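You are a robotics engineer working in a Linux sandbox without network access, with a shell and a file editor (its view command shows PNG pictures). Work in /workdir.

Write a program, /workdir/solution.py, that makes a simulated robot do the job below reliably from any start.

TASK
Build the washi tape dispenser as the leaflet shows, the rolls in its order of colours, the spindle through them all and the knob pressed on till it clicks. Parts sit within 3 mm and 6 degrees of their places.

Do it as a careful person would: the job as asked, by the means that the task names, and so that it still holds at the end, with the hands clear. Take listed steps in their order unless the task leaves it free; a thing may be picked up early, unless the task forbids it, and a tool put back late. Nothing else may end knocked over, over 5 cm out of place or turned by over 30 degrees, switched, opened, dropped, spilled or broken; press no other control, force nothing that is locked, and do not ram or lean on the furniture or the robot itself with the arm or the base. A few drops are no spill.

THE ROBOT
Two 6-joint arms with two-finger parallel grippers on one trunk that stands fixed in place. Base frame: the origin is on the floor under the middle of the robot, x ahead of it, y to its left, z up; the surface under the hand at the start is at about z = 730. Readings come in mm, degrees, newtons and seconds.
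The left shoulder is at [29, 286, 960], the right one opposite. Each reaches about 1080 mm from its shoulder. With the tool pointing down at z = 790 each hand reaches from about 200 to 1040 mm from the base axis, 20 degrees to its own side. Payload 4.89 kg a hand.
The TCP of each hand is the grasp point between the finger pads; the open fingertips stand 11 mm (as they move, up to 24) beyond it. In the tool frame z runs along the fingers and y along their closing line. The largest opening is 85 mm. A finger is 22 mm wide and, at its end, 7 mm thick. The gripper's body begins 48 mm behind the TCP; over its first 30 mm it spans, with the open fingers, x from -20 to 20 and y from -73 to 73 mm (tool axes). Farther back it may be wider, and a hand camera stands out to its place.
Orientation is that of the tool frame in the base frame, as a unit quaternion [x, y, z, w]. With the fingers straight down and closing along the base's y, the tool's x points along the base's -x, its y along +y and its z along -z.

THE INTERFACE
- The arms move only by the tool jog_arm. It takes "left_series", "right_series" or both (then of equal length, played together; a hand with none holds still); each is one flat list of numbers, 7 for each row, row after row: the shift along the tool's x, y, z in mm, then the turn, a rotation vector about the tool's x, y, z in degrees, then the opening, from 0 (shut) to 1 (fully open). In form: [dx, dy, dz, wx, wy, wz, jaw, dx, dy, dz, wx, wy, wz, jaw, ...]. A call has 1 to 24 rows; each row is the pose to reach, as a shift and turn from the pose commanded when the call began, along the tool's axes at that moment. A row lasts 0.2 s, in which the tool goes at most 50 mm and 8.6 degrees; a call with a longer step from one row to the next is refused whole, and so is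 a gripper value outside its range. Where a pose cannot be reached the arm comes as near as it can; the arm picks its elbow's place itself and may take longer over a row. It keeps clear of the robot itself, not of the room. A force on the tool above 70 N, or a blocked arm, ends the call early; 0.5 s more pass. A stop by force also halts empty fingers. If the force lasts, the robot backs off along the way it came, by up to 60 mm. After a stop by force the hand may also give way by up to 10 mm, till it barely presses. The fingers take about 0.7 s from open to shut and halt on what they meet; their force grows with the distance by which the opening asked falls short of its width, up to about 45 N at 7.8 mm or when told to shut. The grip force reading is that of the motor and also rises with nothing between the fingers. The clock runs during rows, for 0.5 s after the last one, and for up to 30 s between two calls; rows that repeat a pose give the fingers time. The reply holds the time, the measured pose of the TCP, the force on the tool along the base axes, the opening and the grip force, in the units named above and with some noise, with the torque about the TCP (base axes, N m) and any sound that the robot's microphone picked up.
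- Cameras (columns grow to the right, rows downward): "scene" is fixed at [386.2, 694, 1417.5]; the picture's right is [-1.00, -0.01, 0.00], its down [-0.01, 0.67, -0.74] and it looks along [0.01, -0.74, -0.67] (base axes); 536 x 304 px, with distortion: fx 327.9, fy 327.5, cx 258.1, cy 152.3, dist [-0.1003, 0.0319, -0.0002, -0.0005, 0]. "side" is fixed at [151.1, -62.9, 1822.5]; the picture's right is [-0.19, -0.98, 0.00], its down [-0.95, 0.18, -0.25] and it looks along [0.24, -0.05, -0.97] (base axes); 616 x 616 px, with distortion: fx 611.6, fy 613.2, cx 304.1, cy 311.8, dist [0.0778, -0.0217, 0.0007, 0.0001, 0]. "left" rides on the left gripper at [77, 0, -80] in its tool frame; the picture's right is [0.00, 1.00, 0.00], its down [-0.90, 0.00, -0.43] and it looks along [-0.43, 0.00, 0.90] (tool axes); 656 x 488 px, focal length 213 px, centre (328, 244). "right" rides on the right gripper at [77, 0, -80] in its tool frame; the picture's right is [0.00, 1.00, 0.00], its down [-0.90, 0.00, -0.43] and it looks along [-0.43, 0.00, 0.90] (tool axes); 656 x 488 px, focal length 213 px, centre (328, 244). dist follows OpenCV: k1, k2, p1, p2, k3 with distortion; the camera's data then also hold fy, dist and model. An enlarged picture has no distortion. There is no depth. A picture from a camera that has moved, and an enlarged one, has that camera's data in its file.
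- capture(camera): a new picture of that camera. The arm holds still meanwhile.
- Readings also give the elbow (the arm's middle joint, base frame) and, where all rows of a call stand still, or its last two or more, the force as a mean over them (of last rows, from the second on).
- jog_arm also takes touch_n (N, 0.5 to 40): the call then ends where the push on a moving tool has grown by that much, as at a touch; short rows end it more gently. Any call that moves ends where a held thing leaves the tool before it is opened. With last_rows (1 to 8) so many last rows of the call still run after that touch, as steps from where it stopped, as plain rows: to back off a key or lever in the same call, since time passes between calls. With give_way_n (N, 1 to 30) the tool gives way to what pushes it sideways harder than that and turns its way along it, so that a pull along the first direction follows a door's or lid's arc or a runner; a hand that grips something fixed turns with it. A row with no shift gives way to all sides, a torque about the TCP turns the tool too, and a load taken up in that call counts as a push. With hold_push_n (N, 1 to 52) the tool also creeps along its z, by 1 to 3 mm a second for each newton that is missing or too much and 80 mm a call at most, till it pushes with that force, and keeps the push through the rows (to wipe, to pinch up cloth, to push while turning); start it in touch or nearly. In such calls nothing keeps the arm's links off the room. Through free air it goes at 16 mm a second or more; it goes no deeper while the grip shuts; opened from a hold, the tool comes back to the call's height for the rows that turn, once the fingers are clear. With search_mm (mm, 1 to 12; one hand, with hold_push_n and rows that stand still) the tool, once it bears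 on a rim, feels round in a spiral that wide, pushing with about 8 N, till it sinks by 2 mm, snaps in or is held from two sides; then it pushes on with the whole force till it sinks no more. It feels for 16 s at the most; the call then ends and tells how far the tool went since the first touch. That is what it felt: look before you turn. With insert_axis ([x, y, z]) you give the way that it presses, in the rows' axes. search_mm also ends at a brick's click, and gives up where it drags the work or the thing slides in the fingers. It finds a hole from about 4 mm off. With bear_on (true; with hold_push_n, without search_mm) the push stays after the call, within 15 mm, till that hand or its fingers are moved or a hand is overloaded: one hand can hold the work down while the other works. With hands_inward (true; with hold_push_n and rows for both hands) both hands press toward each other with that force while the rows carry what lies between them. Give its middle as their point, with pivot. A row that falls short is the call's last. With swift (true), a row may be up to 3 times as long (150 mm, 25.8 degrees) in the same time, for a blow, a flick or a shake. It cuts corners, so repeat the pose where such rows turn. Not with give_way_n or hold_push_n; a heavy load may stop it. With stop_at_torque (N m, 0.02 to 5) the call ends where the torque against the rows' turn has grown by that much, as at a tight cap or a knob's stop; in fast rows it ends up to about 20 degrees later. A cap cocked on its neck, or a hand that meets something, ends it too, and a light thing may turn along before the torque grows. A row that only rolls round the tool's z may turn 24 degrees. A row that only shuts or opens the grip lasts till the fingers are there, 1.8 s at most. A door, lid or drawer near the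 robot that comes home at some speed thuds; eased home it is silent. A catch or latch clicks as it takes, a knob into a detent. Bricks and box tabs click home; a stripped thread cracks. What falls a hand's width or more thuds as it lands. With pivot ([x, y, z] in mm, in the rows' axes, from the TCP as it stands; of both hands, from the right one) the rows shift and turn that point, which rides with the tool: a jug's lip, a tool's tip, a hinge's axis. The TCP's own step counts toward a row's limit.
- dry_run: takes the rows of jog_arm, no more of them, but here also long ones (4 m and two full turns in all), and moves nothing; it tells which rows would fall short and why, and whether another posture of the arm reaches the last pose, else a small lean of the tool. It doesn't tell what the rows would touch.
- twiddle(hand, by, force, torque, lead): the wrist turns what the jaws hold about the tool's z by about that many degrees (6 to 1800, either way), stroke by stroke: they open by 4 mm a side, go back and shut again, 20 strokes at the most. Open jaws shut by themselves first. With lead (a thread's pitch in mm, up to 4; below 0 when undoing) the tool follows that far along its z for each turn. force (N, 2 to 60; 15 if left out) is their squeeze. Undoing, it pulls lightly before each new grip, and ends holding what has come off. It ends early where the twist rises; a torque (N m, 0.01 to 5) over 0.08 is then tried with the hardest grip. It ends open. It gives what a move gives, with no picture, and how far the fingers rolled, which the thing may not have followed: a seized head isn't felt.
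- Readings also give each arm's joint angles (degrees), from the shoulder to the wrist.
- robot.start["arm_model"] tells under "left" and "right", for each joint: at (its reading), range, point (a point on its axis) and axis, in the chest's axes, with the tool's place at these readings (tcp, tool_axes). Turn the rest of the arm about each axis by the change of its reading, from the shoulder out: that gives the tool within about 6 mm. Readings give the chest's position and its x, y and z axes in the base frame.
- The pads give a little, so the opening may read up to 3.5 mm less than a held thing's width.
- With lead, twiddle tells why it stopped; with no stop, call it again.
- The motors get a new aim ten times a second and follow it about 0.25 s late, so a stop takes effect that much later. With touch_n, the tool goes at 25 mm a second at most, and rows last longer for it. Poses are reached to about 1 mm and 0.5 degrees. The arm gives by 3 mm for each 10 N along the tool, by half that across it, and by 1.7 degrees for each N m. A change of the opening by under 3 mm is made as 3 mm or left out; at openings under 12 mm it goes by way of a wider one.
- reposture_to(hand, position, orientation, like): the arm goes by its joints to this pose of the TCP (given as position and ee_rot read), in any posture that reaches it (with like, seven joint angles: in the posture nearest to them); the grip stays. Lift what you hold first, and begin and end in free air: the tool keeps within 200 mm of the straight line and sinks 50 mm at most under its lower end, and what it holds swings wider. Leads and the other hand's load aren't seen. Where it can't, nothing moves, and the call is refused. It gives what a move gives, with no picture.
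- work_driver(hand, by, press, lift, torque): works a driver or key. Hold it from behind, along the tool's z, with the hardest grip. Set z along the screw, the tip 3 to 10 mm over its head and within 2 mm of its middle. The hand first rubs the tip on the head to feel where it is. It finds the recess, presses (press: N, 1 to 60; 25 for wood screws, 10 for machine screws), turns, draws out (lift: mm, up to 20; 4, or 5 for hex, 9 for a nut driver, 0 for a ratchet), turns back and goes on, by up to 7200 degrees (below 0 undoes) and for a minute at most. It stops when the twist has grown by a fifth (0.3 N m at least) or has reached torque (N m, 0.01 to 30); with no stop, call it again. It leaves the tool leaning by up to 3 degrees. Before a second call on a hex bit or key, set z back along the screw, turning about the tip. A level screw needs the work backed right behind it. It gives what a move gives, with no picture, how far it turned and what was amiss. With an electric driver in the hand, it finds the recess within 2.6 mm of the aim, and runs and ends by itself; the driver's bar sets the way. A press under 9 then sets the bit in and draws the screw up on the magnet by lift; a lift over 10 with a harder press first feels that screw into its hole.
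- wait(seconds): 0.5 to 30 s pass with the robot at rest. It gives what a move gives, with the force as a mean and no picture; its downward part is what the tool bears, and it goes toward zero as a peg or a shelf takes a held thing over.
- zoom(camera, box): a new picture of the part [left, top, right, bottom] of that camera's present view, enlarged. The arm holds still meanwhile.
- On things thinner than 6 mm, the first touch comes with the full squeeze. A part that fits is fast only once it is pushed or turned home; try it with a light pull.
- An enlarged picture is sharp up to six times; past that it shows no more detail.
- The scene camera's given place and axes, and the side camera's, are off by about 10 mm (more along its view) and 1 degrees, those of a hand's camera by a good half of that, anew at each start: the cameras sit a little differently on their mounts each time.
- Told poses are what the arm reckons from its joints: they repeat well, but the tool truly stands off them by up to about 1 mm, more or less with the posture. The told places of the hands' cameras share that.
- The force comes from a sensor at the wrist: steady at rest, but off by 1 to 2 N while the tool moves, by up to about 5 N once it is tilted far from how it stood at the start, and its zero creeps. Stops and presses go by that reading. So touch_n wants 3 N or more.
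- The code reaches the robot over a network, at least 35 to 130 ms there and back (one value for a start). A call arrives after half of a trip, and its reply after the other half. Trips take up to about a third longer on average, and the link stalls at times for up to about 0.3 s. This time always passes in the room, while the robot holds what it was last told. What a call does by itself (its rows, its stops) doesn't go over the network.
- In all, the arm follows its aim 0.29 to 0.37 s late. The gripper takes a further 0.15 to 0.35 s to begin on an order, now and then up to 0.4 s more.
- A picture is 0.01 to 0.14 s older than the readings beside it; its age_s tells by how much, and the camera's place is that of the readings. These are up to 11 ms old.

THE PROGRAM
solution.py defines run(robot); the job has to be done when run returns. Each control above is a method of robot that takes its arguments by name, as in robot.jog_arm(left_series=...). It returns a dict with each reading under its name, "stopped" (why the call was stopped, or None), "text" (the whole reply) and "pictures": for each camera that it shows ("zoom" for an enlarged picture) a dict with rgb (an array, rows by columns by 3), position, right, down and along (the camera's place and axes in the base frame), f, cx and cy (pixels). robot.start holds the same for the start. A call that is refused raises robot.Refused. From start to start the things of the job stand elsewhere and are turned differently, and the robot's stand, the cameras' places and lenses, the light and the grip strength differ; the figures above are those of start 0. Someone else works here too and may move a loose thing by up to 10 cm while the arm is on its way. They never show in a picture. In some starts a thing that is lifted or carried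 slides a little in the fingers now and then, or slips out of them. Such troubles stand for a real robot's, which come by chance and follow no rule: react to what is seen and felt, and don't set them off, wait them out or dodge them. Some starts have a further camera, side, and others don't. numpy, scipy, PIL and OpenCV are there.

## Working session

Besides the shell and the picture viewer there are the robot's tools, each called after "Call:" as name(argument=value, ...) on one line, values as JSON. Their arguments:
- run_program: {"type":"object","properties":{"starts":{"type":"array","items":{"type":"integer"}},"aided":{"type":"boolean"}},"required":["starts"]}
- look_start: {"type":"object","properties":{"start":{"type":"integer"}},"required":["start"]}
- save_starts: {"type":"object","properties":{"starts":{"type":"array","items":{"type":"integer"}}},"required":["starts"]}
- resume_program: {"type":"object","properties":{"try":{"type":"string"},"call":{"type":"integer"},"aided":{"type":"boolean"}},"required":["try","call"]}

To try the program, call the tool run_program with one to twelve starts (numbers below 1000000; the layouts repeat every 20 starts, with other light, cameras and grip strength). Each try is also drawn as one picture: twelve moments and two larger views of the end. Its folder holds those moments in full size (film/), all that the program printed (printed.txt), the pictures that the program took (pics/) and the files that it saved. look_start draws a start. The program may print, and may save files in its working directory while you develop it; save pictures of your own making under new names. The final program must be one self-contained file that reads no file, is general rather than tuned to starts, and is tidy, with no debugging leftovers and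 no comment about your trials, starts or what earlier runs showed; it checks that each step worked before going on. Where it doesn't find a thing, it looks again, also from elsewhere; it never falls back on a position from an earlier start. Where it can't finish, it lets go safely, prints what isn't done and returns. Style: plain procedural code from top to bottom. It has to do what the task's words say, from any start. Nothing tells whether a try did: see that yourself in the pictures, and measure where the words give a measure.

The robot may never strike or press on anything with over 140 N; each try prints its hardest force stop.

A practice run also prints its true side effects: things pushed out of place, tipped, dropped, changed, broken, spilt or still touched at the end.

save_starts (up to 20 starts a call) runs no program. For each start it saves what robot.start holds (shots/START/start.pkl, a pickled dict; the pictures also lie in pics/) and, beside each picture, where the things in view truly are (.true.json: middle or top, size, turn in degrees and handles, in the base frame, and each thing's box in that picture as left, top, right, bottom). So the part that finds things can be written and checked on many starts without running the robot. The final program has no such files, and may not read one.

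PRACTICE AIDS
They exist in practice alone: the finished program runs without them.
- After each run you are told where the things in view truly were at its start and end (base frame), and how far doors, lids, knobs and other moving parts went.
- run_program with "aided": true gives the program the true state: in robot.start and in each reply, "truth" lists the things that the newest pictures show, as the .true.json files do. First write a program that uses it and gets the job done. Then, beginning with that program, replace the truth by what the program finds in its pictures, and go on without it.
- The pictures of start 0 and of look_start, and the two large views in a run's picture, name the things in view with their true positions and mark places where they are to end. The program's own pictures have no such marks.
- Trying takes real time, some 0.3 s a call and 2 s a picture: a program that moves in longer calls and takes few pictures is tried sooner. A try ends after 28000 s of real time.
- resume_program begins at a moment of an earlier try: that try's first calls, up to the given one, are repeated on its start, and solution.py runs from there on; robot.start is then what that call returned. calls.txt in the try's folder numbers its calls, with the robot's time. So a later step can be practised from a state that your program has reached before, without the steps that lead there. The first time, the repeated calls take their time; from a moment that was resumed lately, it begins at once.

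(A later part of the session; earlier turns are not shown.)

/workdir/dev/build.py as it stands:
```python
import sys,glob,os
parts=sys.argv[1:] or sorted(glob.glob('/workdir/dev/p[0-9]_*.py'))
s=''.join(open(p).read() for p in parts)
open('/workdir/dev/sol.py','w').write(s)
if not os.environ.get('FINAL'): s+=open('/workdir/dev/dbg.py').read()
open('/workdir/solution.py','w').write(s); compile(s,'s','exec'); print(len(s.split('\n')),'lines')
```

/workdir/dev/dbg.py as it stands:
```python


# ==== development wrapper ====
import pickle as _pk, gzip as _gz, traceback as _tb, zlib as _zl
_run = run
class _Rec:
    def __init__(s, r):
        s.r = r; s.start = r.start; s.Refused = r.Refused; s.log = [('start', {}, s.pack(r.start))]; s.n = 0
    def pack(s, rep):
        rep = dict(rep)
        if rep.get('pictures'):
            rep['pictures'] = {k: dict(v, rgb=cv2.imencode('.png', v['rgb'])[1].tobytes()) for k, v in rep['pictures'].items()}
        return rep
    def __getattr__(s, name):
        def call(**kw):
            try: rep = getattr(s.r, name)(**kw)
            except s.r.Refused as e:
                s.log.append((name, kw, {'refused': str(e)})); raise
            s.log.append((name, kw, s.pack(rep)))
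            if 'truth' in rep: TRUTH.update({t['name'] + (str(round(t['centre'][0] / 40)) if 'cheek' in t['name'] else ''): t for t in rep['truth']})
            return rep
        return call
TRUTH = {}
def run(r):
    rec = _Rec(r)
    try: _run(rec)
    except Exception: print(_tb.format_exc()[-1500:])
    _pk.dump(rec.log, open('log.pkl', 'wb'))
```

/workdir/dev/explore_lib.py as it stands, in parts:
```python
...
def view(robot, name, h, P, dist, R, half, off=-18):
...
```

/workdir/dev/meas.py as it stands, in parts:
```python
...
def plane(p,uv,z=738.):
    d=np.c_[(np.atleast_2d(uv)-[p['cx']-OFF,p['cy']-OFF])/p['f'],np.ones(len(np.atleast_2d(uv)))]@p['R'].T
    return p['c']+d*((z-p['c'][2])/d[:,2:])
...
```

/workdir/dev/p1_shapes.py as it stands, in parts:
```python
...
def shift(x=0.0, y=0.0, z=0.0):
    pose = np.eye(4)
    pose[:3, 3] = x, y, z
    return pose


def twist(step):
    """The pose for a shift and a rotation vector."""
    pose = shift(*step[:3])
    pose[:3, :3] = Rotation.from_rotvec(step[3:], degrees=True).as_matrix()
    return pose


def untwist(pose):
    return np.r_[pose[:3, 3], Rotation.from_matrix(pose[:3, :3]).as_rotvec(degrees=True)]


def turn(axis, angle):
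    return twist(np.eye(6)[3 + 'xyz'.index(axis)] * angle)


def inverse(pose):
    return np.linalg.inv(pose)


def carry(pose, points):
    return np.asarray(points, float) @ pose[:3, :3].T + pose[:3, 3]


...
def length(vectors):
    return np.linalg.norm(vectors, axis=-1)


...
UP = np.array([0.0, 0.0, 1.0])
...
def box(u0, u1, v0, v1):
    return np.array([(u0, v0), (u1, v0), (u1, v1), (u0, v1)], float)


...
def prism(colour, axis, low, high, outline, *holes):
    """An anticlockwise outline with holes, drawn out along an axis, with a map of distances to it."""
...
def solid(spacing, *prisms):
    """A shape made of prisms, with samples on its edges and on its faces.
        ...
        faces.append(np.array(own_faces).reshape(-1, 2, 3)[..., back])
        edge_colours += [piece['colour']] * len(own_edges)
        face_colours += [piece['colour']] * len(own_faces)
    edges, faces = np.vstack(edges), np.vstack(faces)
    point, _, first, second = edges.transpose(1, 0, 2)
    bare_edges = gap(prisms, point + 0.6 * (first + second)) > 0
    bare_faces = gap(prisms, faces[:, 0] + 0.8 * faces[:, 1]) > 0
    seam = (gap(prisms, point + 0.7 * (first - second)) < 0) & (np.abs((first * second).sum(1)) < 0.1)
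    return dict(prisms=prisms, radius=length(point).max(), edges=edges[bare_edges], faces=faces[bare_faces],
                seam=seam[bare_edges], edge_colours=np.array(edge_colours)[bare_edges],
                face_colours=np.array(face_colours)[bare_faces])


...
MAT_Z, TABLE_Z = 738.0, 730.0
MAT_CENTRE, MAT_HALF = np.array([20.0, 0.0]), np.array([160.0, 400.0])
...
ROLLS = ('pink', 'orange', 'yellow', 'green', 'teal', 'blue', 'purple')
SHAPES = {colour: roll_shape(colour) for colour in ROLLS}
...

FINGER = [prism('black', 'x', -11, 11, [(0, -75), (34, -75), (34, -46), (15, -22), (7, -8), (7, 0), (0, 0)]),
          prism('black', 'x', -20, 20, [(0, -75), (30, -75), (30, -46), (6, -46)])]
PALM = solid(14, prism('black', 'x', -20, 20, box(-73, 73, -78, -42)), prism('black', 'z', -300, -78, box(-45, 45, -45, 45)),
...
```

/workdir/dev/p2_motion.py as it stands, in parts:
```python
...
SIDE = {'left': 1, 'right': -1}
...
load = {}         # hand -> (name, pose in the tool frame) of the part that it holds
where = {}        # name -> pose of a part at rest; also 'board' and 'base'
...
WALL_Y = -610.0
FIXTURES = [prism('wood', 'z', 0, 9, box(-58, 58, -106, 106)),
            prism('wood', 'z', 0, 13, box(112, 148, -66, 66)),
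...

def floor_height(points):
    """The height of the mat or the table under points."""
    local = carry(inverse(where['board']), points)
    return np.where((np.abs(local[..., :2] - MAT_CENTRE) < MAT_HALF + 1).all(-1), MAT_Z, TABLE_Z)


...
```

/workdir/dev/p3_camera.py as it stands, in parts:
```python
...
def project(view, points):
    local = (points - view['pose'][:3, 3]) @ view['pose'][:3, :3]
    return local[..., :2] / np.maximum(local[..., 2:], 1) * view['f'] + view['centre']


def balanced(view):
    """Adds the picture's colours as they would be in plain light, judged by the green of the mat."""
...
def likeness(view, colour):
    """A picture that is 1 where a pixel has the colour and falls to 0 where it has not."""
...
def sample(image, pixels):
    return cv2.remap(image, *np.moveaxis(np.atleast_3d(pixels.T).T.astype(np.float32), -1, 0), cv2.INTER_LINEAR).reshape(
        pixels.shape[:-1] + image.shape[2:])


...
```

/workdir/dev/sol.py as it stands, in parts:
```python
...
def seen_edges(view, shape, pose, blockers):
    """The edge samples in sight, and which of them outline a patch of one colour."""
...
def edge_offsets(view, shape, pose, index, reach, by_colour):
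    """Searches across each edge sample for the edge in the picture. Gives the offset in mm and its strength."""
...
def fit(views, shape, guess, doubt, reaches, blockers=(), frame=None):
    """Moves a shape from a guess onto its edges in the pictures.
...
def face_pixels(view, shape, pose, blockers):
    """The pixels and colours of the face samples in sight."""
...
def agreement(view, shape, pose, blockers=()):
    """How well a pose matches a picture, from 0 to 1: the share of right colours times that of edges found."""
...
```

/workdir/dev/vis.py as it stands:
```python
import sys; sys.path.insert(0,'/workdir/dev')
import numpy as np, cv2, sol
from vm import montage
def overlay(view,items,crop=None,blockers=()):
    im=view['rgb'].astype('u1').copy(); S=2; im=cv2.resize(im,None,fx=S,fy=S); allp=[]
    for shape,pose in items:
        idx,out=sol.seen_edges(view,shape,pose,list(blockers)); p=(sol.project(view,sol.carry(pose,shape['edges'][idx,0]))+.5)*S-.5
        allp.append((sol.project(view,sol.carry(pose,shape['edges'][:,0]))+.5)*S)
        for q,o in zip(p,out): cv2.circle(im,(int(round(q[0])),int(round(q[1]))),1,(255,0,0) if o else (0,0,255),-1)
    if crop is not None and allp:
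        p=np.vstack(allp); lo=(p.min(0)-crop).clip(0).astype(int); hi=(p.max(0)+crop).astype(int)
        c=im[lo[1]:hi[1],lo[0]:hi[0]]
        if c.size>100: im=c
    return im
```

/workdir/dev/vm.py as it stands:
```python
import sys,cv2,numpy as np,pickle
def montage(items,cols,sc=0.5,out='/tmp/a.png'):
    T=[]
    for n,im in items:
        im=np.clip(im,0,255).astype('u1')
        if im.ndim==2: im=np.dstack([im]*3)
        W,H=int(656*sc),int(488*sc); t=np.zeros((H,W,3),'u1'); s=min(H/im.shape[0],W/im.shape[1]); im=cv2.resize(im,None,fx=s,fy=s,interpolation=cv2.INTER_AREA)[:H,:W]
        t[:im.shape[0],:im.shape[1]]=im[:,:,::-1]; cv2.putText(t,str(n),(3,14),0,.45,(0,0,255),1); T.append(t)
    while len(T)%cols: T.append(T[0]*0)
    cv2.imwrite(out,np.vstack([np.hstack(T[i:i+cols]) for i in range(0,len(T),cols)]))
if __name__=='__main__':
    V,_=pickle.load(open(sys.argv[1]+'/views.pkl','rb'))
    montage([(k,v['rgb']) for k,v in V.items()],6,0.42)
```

View /tmp/a.png

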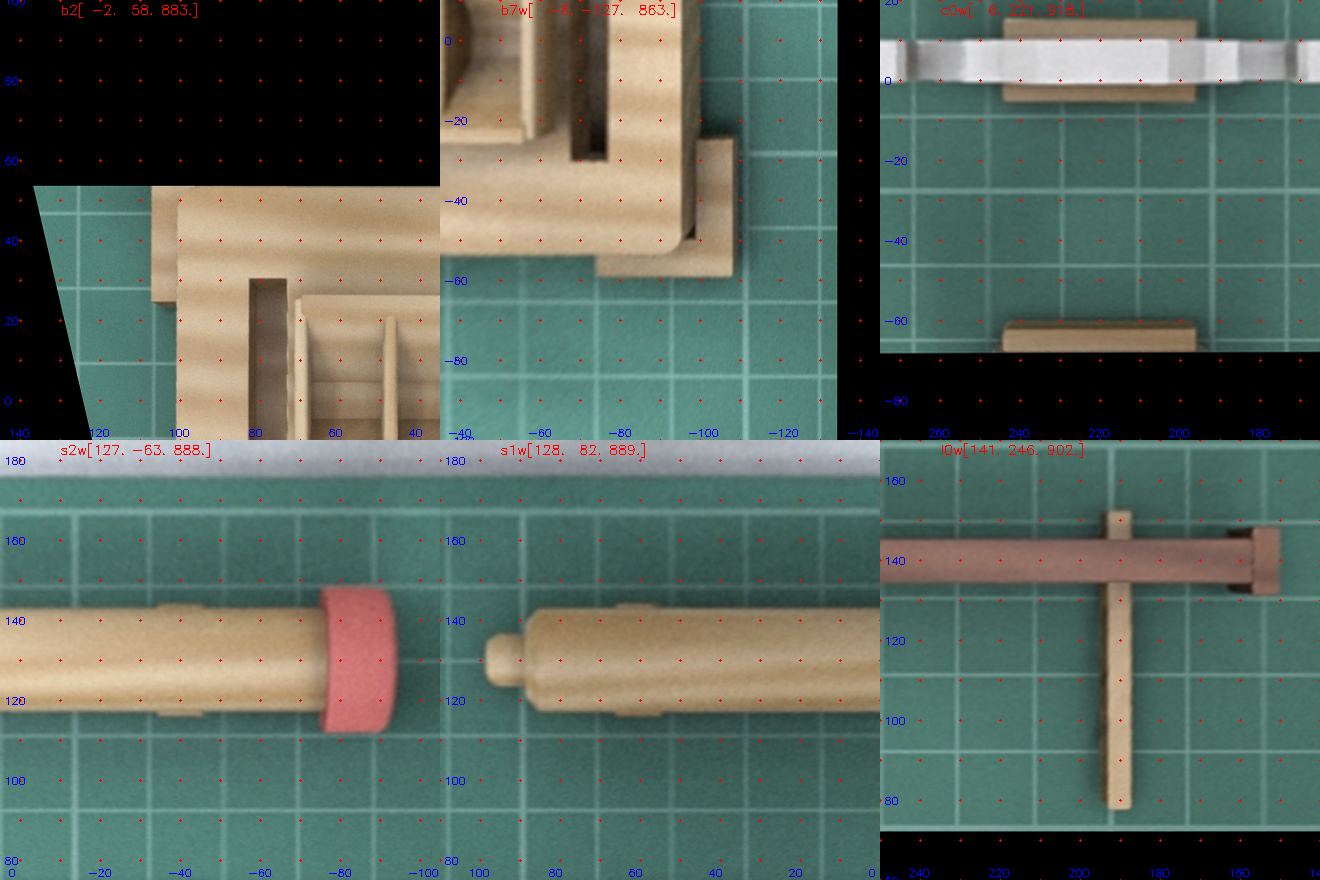

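```bash
cd /workdir && python3 - <<'E'
s=open('dev/p1_shapes.py').read()
s=s.replace('''
FINGER = [''','''SHAPES['blocks'] = solid(4, *[
    prism('wood', 'z', 0, 9, (np.array([(51, 74), (59, 74), (59, 108), (25, 108), (25, 100), (51, 100)]) * [x, y])[::x * y])
    for x in (-1, 1) for y in (-1, 1)])
SHAPES['board'] = solid(4, *SHAPES['base']['prisms'], *SHAPES['blocks']['prisms'])

FINGER = [''')
open('dev/p1_shapes.py','w').write(s)
s=open('dev/p2_motion.py').read()
old=s[s.index('FIXTURES = ['):s.index('def floor_height')]
s=s.replace(old,'''FIXTURES = (SHAPES['blocks']['prisms']
            + [prism('wood', 'z', 0, 12, box(x - 10, x + 10, 196, 244)) for x in (-75, 5)]
            + [prism('wood', 'z', 0, 12, box(116, 144, y - 6, y + 6)) for y in (-40, 60)]
            + [prism('wood', 'z', 0, 7, box(78, 152, y - 3, y + 3)) for y in (195, 295)])


''')
open('dev/p2_motion.py','w').write(s)
E
cat > dev/p5_board.py <<'E'
# ---------------------------------------------------------------- the board and the cameras


def on_plane(view, pixels, height):
    """Where the lines of sight through pixels meet a level plane."""
    rays = np.c_[(pixels - view['centre']) / view['f'], np.ones(len(pixels))] @ view['pose'][:3, :3].T
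    return view['pose'][:3, 3] + rays * (height - view['pose'][2, 3]) / rays[:, 2:]


def from_above(view, image, xs, ys, height):
    """The picture redrawn on a level plane, with x down the rows and y along them, and where it is valid."""
    points = np.dstack([*np.meshgrid(xs, ys, indexing='ij'), np.full((len(xs), len(ys)), height)])
    pixels = project(view, points).astype(np.float32)
    valid = ((pixels > 0) & (pixels < np.array(image.shape[1::-1]) - 1)).all(-1)
    return sample(image, pixels), valid & (carry(inverse(view['pose']), points)[..., 2] > 1)


def stencil(outlines, yaw, cell, size):
    """Outlines drawn filled around the middle of a square, as from_above would show them."""
    mask = np.zeros((size, size), np.uint8)
    for outline in outlines:
        points = np.array(outline) @ turn('z', yaw)[:2, :2].T
        cv2.fillConvexPoly(mask, np.round((points[:, ::-1] / cell + size // 2) * 16).astype(np.int32), 1, shift=4)
    return mask.astype(np.float32)


def find_board(views):
    """The pose of the board, roughly, from the outline of its mat and the wooden base on it."""
    cell = 5.0
    xs, ys = np.arange(0, 1300, cell), np.arange(-900, 900, cell)
    mat, table, wood = (np.max([np.multiply(*from_above(view, likeness(view, colour), xs, ys, height)) for view in views], 0)
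                        for colour, height in (('mat', MAT_Z), ('white', MAT_Z), ('wood', MAT_Z + 17)))
    (x0, y0), (x1, y1) = MAT_CENTRE - MAT_HALF, MAT_CENTRE + MAT_HALF
    best = 0, None
    for yaw in range(-24, 25, 3):
        inside, wider, base = (stencil([outline], yaw, cell, 211) for outline in (
            box(x0, x1, y0, y1), box(x0 - 30, x1 + 30, y0 - 30, y1 + 30), box(-52, 52, -100, 100)))
        score = sum(cv2.filter2D(image, -1, mask, borderType=cv2.BORDER_CONSTANT) for image, mask in (
            (mat - table * (1 - mat), 2 * inside - wider), (wood - mat, 4 * base))) / inside.sum()
        row, column = np.unravel_index(score.argmax(), score.shape)
        if score.max() > best[0]:
            best = score.max(), shift(xs[row], ys[column], MAT_Z) @ turn('z', yaw)
    return best[1] if best[0] > 0.55 else None


def grid_marks(view, board):
    """Points on the mat's printed lines with the lines' normals, and the pixels where the picture shows them."""
    nodes = np.array(list(itertools.product(range(-110, 151, 20), range(-230, 231, 20), [0])), float)
    points = np.vstack([nodes + [0, 10, 0], nodes + [10, 0, 0]])
    normals = np.repeat([[1.0, 0, 0], [0, 1.0, 0]], len(nodes), 0)
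    offsets = np.arange(-7, 7.01, 0.2)
    lines = points[:, None] + offsets[:, None] * normals[:, None]
    strips = [project(view, carry(board, lines + k * np.cross(normals, UP)[:, None])) for k in (-4, -2, 0, 2, 4)]
    level = sum(sample(view['image'], strip).mean(-1) for strip in strips) / 5
    ridge = (gaussian_filter1d(level, 2, axis=1) - gaussian_filter1d(level, 7, axis=1))[:, 10:-10]
    green = np.mean([sample(likeness(view, 'mat'), strip).mean(1) for strip in strips], 0) > 0.85
    near = length(carry(board, points) - view['pose'][:3, 3]) < 1.6 * view['f']
    good = green & near & (ridge.max(1) > 0.008)
    seen = points + offsets[10:-10][ridge.argmax(1), None] * normals
    return points[good], normals[good], project(view, carry(board, seen[good]))


def solve_mount(views, boards):
    """How a hand's camera truly sits, and where the board is, from the mat's grid in several pictures."""
    marks = [grid_marks(view, board) for view, board in zip(views, boards)]

    def posed(values):
        return shift(*values[:2]) @ where['board'] @ turn('z', values[2]), twist(values[3:])

    def misfit(values):
        board, correction = posed(values)
        errors = [((carry(inverse(board), on_plane(dict(view, pose=view['told'] @ correction), pixels, MAT_Z)) - points)
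                   * normals).sum(1) for view, (points, normals, pixels) in zip(views, marks)]
        return np.hstack(errors + [0.02 * values[3:6], 0.3 * values[6:]])

    values = least_squares(misfit, np.zeros(9), loss='soft_l1', f_scale=1.0).x
    values = least_squares(misfit, values, loss='cauchy', f_scale=0.4).x
    errors = np.abs(misfit(values))
    return *posed(values), len(errors) > 150 and np.median(errors) < 0.5


def board_in(view):
    """The board's pose as one picture shows it through a camera that is not yet corrected."""
    poses = [fit([view], SHAPES['board'], where['board'] @ shift(x, y), [20, 20, 8, 0.4, 0.4, 4], [20, 12, 6, 3, 1.5, 1.2, 1])
             for x, y in ((0, 0), (8, 8), (8, -8), (-8, 8), (-8, -8))]
    return max(poses, key=lambda pose: agreement(view, SHAPES['board'], pose))


E
cat > dev/t6.py <<'E'
from vis import *; from sol import *; import pickle, truth, time
OUT={}
for f,s in [('runs/010_start0',0)]+[('runs/011_start%d'%s,s) for s in (3,8,13,16,18)]:
    V,T=pickle.load(open(f+'/views.pkl','rb')); b=shift(*truth.base(s),738)
    for v in V.values(): balanced(v)
    t=time.time(); B=find_board([V['first left'],V['first right']]); print(s,'board',np.round(untwist(inverse(b)@B)[[0,1,5]],1),round(time.time()-t,2))
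    where['board']=B
    for h in SIDE:
        vs=[v for n,v in V.items() if n.startswith('cal '+h)]; t=time.time()
        bs=[board_in(v) for v in vs]
        B2,M,ok=solve_mount(vs,bs)
        print('  ',h,len(vs),np.round(untwist(inverse(b)@B2)[[0,1,5]],2),np.round(untwist(M),2),ok,round(time.time()-t,1))
        for v in V.values():
            if v['hand']==h: v['pose']=v['told']@M
        for v in vs+[V['base '+h]]:
            p=fit([v],SHAPES['base'],B2,[2,2,1,0,0,1],[1.5,1.2,1,1],[(SHAPES['blocks'],B2)]); print('      ',np.round(untwist(inverse(b)@p)[[0,1,2,5]],2),end='')
        print()
    OUT[s]=({n:{k:x for k,x in v.items() if k not in('image','hsv','likeness')} for n,v in V.items()},T,b)
pickle.dump(OUT,open('dev/data1.pkl','wb'))
E
python3 dev/build.py dev/p[1-5]* dev/x_survey.py && python3 dev/t6.py
```

```text
809 linesTraceback (most recent call last):
  File "/workdir/dev/t6.py", line 1, in <module>
    from vis import *; from sol import *; import pickle, truth, time
    ^^^^^^^^^^^^^^^^^
  File "/workdir/dev/vis.py", line 2, in <module>
    import numpy as np, cv2, sol
  File "/workdir/dev/sol.py", line 258, in <module>
    FIXTURES = (SHAPES['blocks']['prisms']
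                ~~~~~~~~~~~~~~~~~~~~~~~~~~
                + [prism('wood', 'z', 0, 12, box(x - 10, x + 10, 196, 244)) for x in (-75, 5)]
                ^~~~~~~~~~~~~~~~~~~~~~~~~~~~~~~~~~~~~~~~~~~~~~~~~~~~~~~~~~~~~~~~~~~~~~~~~~~~~~
TypeError: can only concatenate tuple (not "list") to tuple
```

```bash
cd /workdir && sed -i "s/return dict(prisms=prisms, radius/return dict(prisms=list(prisms), radius/" dev/p1_shapes.py && python3 dev/build.py dev/p[1-5]* dev/x_survey.py && python3 dev/t6.py
```

```text
809 lines
0 board [0. 0. 0.] 0.27
   left 3 [0.96 0.27 0.83] [ 1.64  4.23 -1.42  0.38  0.17 -1.05] True 1.4
       [1.07 0.42 0.63 0.83]       [0.81 0.16 0.84 0.83]       [0.89 0.1  0.59 0.84]       [0.91 0.02 0.43 0.85]
   right 3 [-0.52  0.5   0.71] [ 7.16  0.95 -4.12 -0.13  0.23 -0.66] True 1.4
       [-0.56  0.69  0.83  0.72]       [-0.62  0.34  1.29  0.71]       [-0.51  0.82  1.12  0.68]       [-0.51  0.9   0.67  0.7 ]
3 board [5. 5. 0.] 0.25
   left 3 [  0.91   0.02 -13.08] [ 3.62 -4.75 -0.19  0.03 -5.36 12.  ] True 1.5
       [  0.84   0.18   0.54 -13.12]       [  1.08   0.3    0.38 -13.11]       [  0.81  -0.1    0.62 -13.1 ]       [  0.85  -0.08   0.5  -13.1 ]
   right 3 [ 0.3  -0.1  -0.05] [-0.78 -4.75  4.06  0.   -0.53 -0.48] True 1.5
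       [ 0.14  0.12  0.79 -0.12]       [ 0.25  0.06  0.94 -0.05]       [ 0.21 -0.2   0.93 -0.11]       [ 0.25 -0.22  0.55 -0.08]
8 board [5. 5. 0.] 0.23
   left 3 [-0.05 -0.63 -0.05] [-2.12 -3.02  1.21  0.43 -0.31 -0.21] True 1.5
       [-0.09 -0.48  0.35 -0.06]       [-0.01 -0.46  0.64 -0.04]       [-0.11 -0.62  0.61 -0.06]       [-0.05 -0.64  0.45 -0.03]
   right 3 [ 0.08  0.36 -0.12] [ -2.48  -0.99 -15.43  -0.36  -0.52   0.12] True 1.5
       [ 0.15  0.44  0.67 -0.23]       [ 0.03  0.51  0.86 -0.12]       [-0.01  0.38  1.14 -0.14]       [-0.    0.37  0.79 -0.13]
13 board [ -5. -10.   0.] 0.25
   left 3 [-0.27 -0.55  0.01] [  4.2   -3.57 -11.19  -0.15   0.6    0.26] True 1.5
       [-0.3  -0.56  0.79 -0.01]       [-0.35 -0.39  0.6   0.02]       [-0.35 -0.54  0.81 -0.04]       [-0.3  -0.39  0.42  0.  ]
   right 3 [-0.18  0.48  0.34] [-0.34  4.16 -3.6   0.05  1.13 -0.12] True 1.6
       [-0.13  0.5   0.35  0.34]       [-0.19  0.79  0.91  0.32]       [-0.23  0.56  0.87  0.33]       [-0.23  0.76  0.54  0.33]
16 board [-5. -5.  0.] 0.24
   left 3 [-1.01 -0.63 -0.7 ] [ 3.77  7.77 -7.42  0.01 -0.61  0.44] True 1.5
       [-0.99 -0.62  0.73 -0.81]       [-1.11 -0.39  0.88 -0.71]       [-1.1  -0.48  0.76 -0.75]       [-1.1  -0.42  0.58 -0.7 ]
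   right 3 [0.13 0.25 0.43] [ 0.03  2.65  2.05 -0.34  0.6   0.11] True 1.5
       [0.09 0.29 0.48 0.35]       [0.03 0.54 0.59 0.43]       [0.02 0.25 0.63 0.39]       [0.03 0.29 0.44 0.41]
18 board [0. 0. 0.] 0.25
   left 3 [ 0.29 -0.09 -0.29] [-1.74  5.8  -0.7   0.72 -0.67  0.13] True 1.6
       [ 0.22  0.04  0.85 -0.32]       [ 0.26  0.21  1.03 -0.27]       [ 0.13 -0.04  0.93 -0.3 ]       [ 0.13 -0.11  0.83 -0.3 ]
   right 3 [-0.48 -0.99  0.1 ] [ 4.18  2.82 -0.45 -0.03  0.32 -0.07] True 1.6
       [-0.38 -0.73  0.48  0.07]       [-0.5  -0.97  0.85  0.11]       [-0.61 -0.68  0.7   0.08]       [-0.59 -0.61  0.53  0.08]
```

```bash
cd /workdir && cat > dev/t7.py <<'E'
from vis import *; from sol import *; import pickle, truth, time
V,T=pickle.load(open('runs/011_start3/views.pkl','rb')); b=shift(*truth.base(3),738); where['board']=b@shift(5,5)
it=[]
for n,v in V.items():
    if n.startswith('cal left'):
        balanced(v); p=board_in(v); m=grid_marks(v,p); print(n,np.round(untwist(inverse(b)@p),1),agreement(v,SHAPES['board'],p),len(m[0]),np.round(v['pose'][:3,3]-b[:3,3]))
        im=overlay(v,[(SHAPES['board'],p)])
        for q in m[2]: cv2.circle(im,tuple((2*q+.5).round().astype(int)),2,(255,255,0),-1)
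        it.append((n,im))
montage(it,3,.8)
E
python3 dev/t7.py
```

```text
cal left 0 [ 5.3  3.5  2.5 -0.1 -0.   0. ] 0.6339236536451672 381 [-31.   0. 199.]
cal left 90 [-2.3  5.1  2.5  0.  -0.1  0.1] 0.6810966184716333 226 [ -1. -30. 199.]
cal left -90 [ 3.9 -4.5  2.6 -0.1  0.1  0.1] 0.689888880930436 219 [ -0.  30. 200.]
```

View /tmp/a.png

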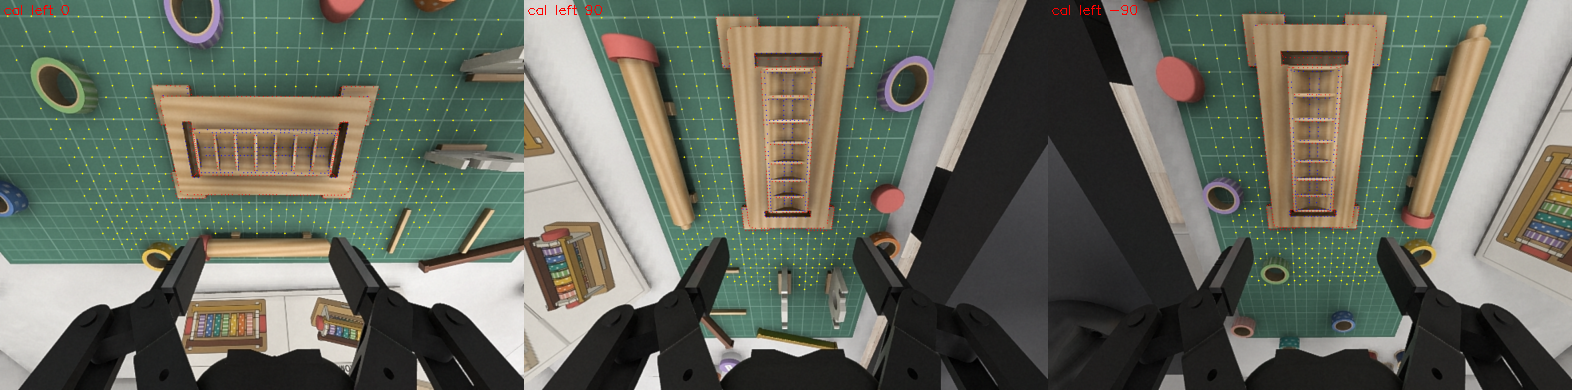

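```bash
cd /workdir && sed -i "s/vs=\[v for n,v in V.items() if n.startswith('cal '+h)\]/vs=[v for n,v in V.items() if n.startswith('cal '+h) or (n.startswith('wide') and v['hand']==h)]/; s/for v in vs+\[V\['base '+h\]\]:/for v in []:/" dev/t6.py && python3 dev/t6.py | grep -v '^$' && cat > dev/t8.py <<'E'
from vis import *; from sol import *; import pickle, time
D=pickle.load(open('dev/data1.pkl','rb')); H={}; it=[]; GT={}
def key(n): return 'cheek' if 'cheek' in n else n.split()[0] if 'roll' in n else n.split()[-1]
for s,(V,T,b) in D.items():
    for n,v in V.items():
        if 'truth' not in v: continue
        balanced(v); t=v['truth']; k=key(n); sh=SHAPES[k]; c=shift(*t['centre']); c[2,3]+=.4*(k in ROLLS)
        if k=='cheek': G=[c@shift(z=5.3)@turn('z',90)]
        elif k=='spindle': G=[c@turn('x',-90)]
        elif k in('rail','bar'): G=[c@turn('z',t['yaw']+90)@turn('y',a) for a in ([0] if t['tilt']==0 else [90] if t['tilt']==90 else [-t['tilt'],t['tilt'],0])]
        else: G=[c@turn('z',a)@turn('x',t['tilt']) for a in (range(0,360,45) if t['tilt'] else [0])]
        a=5 if t['tilt'] not in(0,90) else .01
        P=[fit([v],sh,g,[.7,.7,.4,a,a,1],[1.5,1.2,1,1],frame=np.eye(4)) for g in G]
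        def ed(p):
            i,o=seen_edges(v,sh,p,[]); f,st,_,_=edge_offsets(v,sh,p,i,1.2,False); return np.mean(st*np.exp(-(f/.6)**2))
        p=max(P,key=ed); GT[s,n]=p
        px,col=face_pixels(v,sh,p,[]); hsv=sample(v['hsv'],px); raw=sample(v['rgb'].astype('f4'),px)
        for cc in set(col):
            m=col==cc; H.setdefault((k if k not in ROLLS or cc!='wood' else 'core',cc),[]).append((s,np.median(hsv[m],0),np.median(raw[m],0)))
        it.append(('%d %s %.2f'%(s,k,agreement(v,sh,p)),overlay(v,[(sh,p)],25)))
pickle.dump(GT,open('dev/gt1.pkl','wb'))
for k,l in H.items(): print(k,' '.join('%.0f/%.2f/%.2f(%d)'%(*h,r.max()) for s,h,r in l[:8]))
montage(it,12,.21)
E
python3 dev/t8.py
```

```text
0 board [0. 0. 0.] 0.27
   left 5 [0.96 0.28 0.11] [ 1.65  4.04 -1.41  0.33 -0.16 -0.4 ] True 2.2
   right 4 [-0.51  0.5   0.07] [ 7.17  1.03 -4.09 -0.13 -0.04 -0.09] True 1.8
3 board [5. 5. 0.] 0.23
   left 5 [0.83 0.24 0.04] [-4.25 -4.87 -0.21  0.03  0.28  0.15] True 2.2
   right 4 [ 0.3  -0.11  0.07] [-0.87 -4.75  4.04 -0.   -0.47 -0.58] True 1.9
8 board [5. 5. 0.] 0.24
   left 5 [-0.06 -0.62  0.03] [-2.16 -3.14  1.21  0.4  -0.28 -0.28] True 2.3
   right 4 [ 0.08  0.35 -0.02] [ -2.58  -0.98 -15.42  -0.36  -0.47   0.03] True 1.8
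13 board [ -5. -10.   0.] 0.23
   left 5 [-0.27 -0.57 -0.05] [  4.23  -3.47 -11.19  -0.13   0.58   0.32] True 2.3
   right 4 [-0.18  0.48  0.12] [-0.22  4.15 -3.59  0.04  1.03  0.08] True 1.9
16 board [-5. -5.  0.] 0.23
   left 5 [-1.   -0.64 -0.07] [ 3.47  7.81 -7.42  0.03 -0.34 -0.13] True 2.2
   right 4 [ 0.13  0.25 -0.03] [ 0.24  2.66  2.05 -0.34  0.4   0.52] True 1.7
18 board [0. 0. 0.] 0.22
   left 5 [ 0.29 -0.1  -0.01] [-1.87  5.74 -0.71  0.69 -0.55 -0.13] True 2.2
   right 4 [-0.48 -0.97  0.  ] [ 4.29  2.83 -0.44 -0.03  0.26  0.01] True 1.8
('cheek', np.str_('white')) 111/0.03/0.77(254) 119/0.03/0.78(253) 162/0.05/0.78(251) 162/0.06/0.72(253) 151/0.04/0.80(247) 159/0.05/0.73(254) 88/0.05/0.78(242) 72/0.03/0.73(204)
('bar', np.str_('gold')) 44/0.61/0.83(173) 44/0.61/0.80(187) 44/0.62/0.82(162) 55/0.43/1.04(235) 59/0.38/0.90(216) 71/0.36/0.97(254)
('rail', np.str_('brown')) 17/0.31/0.59(114) 18/0.32/0.56(144) 17/0.34/0.57(115) 22/0.39/0.40(82) 18/0.33/0.55(127) 21/0.36/0.52(134)
('knob', np.str_('red')) 3/0.46/0.91(190) 5/0.34/0.69(254) 7/0.28/0.66(248) 3/0.46/0.84(181) 17/0.09/0.59(240) 5/0.32/0.75(254)
('core', np.str_('wood')) 37/0.33/0.38(116) 38/0.31/0.74(221) 42/0.29/0.75(216) 37/0.30/0.79(204) 38/0.32/0.77(164) 52/0.20/0.75(236) 40/0.32/0.37(103) 41/0.33/0.29(118)
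('pink', np.str_('pink')) 8/0.26/0.74(231) 82/0.06/0.64(254) 11/0.17/0.78(254) 24/0.09/0.78(254) 5/0.28/0.92(199) 21/0.09/0.77(229)
('orange', np.str_('orange')) 28/0.59/0.80(238) 41/0.44/0.62(254) 27/0.62/0.88(244) 29/0.57/0.79(249) 48/0.30/0.68(242) 25/0.64/0.88(205)
('yellow', np.str_('yellow')) 51/0.57/0.83(237) 48/0.65/0.92(216) 46/0.64/0.92(211) 48/0.61/0.86(245) 46/0.64/0.91(210) 48/0.63/0.86(244)
('green', np.str_('green')) 107/0.31/0.75(197) 110/0.30/0.74(241) 108/0.29/0.73(240) 109/0.31/0.74(228) 108/0.32/0.82(183) 106/0.32/0.65(169)
('teal', np.str_('teal')) 179/0.54/0.63(138) 179/0.55/0.58(159) 180/0.54/0.66(157) 178/0.55/0.60(181) 180/0.54/0.61(184) 179/0.55/0.67(140)
('blue', np.str_('blue')) 210/0.41/0.76(249) 213/0.47/0.78(252) 214/0.47/0.77(241) 213/0.49/0.75(244) 215/0.49/0.77(241) 215/0.51/0.69(151)
('purple', np.str_('purple')) 259/0.26/0.79(234) 257/0.25/0.79(221) 257/0.27/0.64(191) 259/0.27/0.88(195) 262/0.28/0.84(198) 260/0.24/0.72(236)
('spindle', np.str_('wood')) 37/0.35/0.76(173) 40/0.32/0.78(214) 36/0.33/0.77(179) 38/0.35/0.77(191) 37/0.34/0.81(176) 37/0.35/0.79(164)
('spindle', np.str_('red')) 5/0.48/0.75(173) 4/0.45/0.81(223) 4/0.47/0.79(182) 5/0.47/0.76(188) 4/0.47/0.84(186) 3/0.47/0.82(174)
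```

View /tmp/a.png

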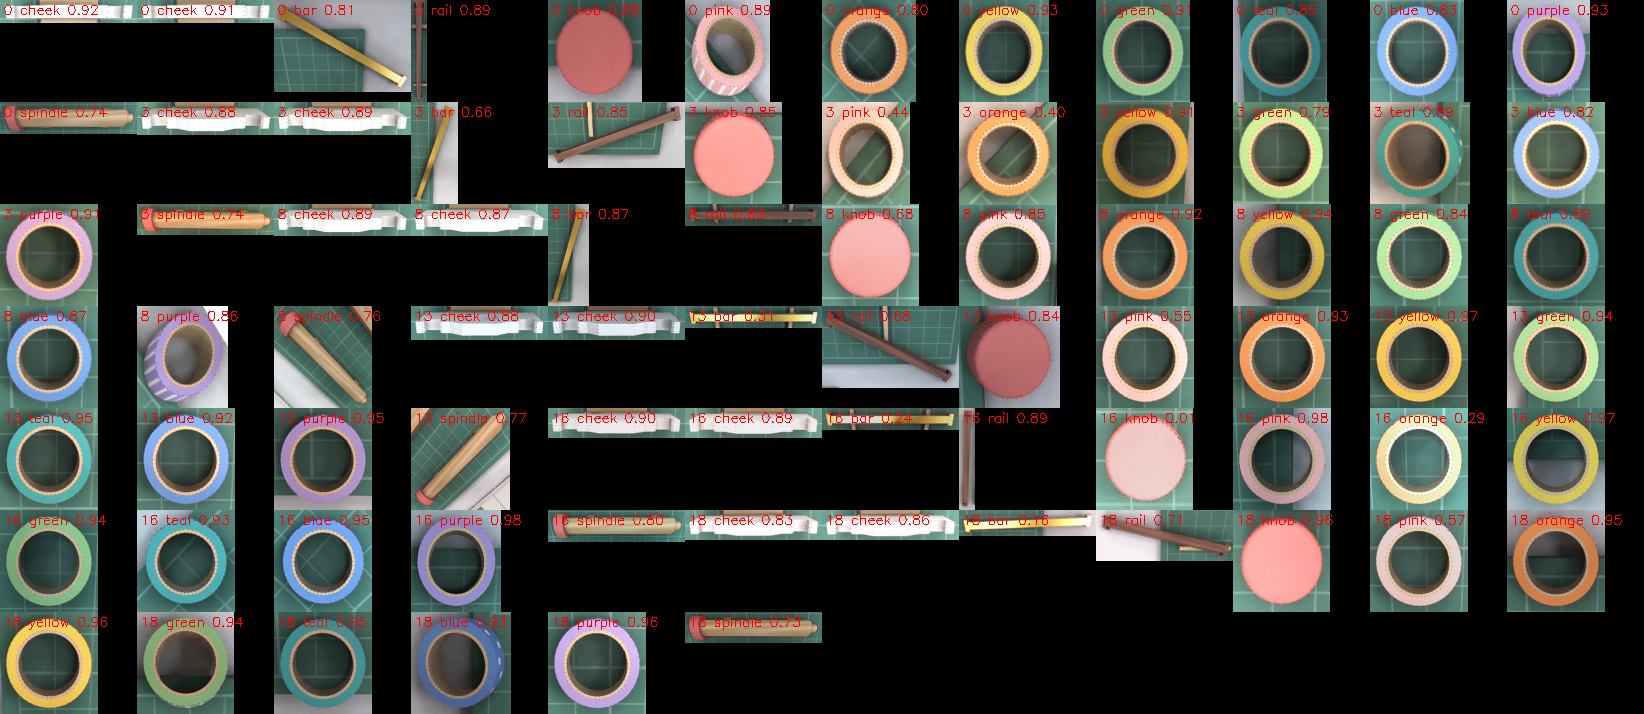

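```bash
cd /workdir && cat > dev/t9.py <<'E'
import pickle,numpy as np
D=pickle.load(open('dev/data1.pkl','rb'))
for s,h in ((16,'right'),(16,'left'),(3,'right')):
    print(s,h)
    for n,v in D[s][0].items():
        if v['hand']!=h: continue
        g=v['rgb'].astype(float); l=g.mean(2); r,gg,b=g.transpose(2,0,1); m=(gg>r*1.2)&(gg>b*.9)
        print('  %-18s mat %3d mean %3d'%(n[:18],np.median(gg[m]),l.mean()),np.percentile(l,[50,80,90,95,98,99.5]).astype(int),np.percentile(g,99.9,axis=(0,1)).astype(int))
E
python3 dev/t9.py
```

```text
16 right
  first right        mat 143 mean 166 [203 239 246 248 249 252] [255 255 255]
  cal right 0        mat 130 mean 113 [110 156 208 231 241 247] [246 255 255]
  cal right 90       mat 126 mean 120 [111 199 223 228 234 241] [237 255 255]
  cal right -90      mat 130 mean 118 [112 195 218 225 231 234] [229 242 252]
  base right         mat 166 mean 166 [152 214 227 233 239 240] [231 248 255]
  wide -270          mat 125 mean 135 [151 203 211 225 231 237] [231 249 255]
  pink washi roll    mat 117 mean 144 [130 205 207 209 211 214] [211 219 231]
  orange washi roll  mat 185 mean 162 [158 176 211 233 243 250] [254 255 255]
  yellow washi roll  mat 126 mean 156 [170 206 210 212 213 215] [215 219 231]
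  green washi roll   mat 112 mean 121 [101 174 220 225 228 231] [213 237 250]
  teal washi roll    mat 144 mean 154 [131 214 229 236 238 239] [237 246 255]
  blue washi roll    mat 147 mean 140 [130 184 219 224 229 234] [242 251 253]
  purple washi roll  mat 111 mean 137 [115 192 210 218 222 233] [226 245 249]
  wooden spindle     mat 117 mean 139 [121 200 228 234 241 244] [230 254 255]
16 left
  first left         mat 115 mean 138 [162 201 207 212 217 222] [236 223 223]
  cal left 0         mat 102 mean  92 [ 86 126 175 198 214 222] [235 230 230]
  cal left 90        mat 102 mean  97 [ 87 170 186 193 200 206] [221 211 208]
  cal left -90       mat 106 mean 102 [ 93 176 200 209 215 218] [227 220 219]
  base left          mat 120 mean 131 [119 175 193 206 217 221] [233 222 222]
  wide 0             mat 118 mean 126 [115 198 223 238 244 249] [255 252 252]
  wide 270           mat 107 mean 121 [126 187 200 205 210 215] [222 219 218]
  white cheek10      mat 144 mean 127 [125 137 160 184 232 235] [240 236 237]
  white cheek8       mat 172 mean 152 [149 162 191 209 237 240] [244 241 242]
  gold front bar     mat 114 mean 115 [ 99 141 202 206 210 214] [222 218 215]
  wooden back rail   mat 109 mean 149 [176 202 207 211 213 215] [229 216 216]
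  red end knob       mat 184 mean 166 [161 181 213 224 238 240] [245 242 242]
3 right
  first right        mat 126 mean 157 [188 215 229 234 237 240] [255 247 228]
  cal right 0        mat 122 mean 114 [106 159 217 227 235 238] [255 241 224]
  cal right 90       mat 132 mean 125 [119 196 233 242 246 248] [255 255 240]
  cal right -90      mat 137 mean 124 [120 198 222 237 243 246] [255 254 235]
  base right         mat 161 mean 165 [156 211 222 227 231 234] [255 242 225]
  wide -270          mat 125 mean 141 [161 198 206 218 226 233] [253 235 219]
  pink washi roll    mat 175 mean 172 [166 226 236 243 248 250] [255 255 244]
  orange washi roll  mat 176 mean 153 [152 211 240 248 251 252] [255 255 255]
  yellow washi roll  mat 102 mean 125 [ 95 193 203 206 208 211] [239 212 195]
  green washi roll   mat 163 mean 140 [138 152 168 191 206 220] [255 255 209]
  teal washi roll    mat 139 mean 163 [159 217 222 228 234 237] [255 240 222]
  blue washi roll    mat 175 mean 160 [154 177 215 250 253 255] [255 255 255]
  purple washi roll  mat 149 mean 158 [139 221 229 233 236 238] [255 240 225]
  wooden spindle     mat 119 mean 140 [121 198 232 237 244 247] [255 255 237]
```

```bash
cd /workdir && python3 - <<'E'
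import sys; sys.path.insert(0,'dev')
import pickle,numpy as np
from vm import montage
D=pickle.load(open('dev/data1.pkl','rb'))
montage([('%d %s'%(s,n),D[s][0][n]['rgb']) for s,n in ((16,'red end knob'),(16,'wide 270'),(16,'orange washi roll'),(16,'wide -270'),(3,'pink washi roll'),(3,'orange washi roll'),(18,'gold front bar'),(18,'wide 270'))],4,.6)
E
```

```text
(no output)
```

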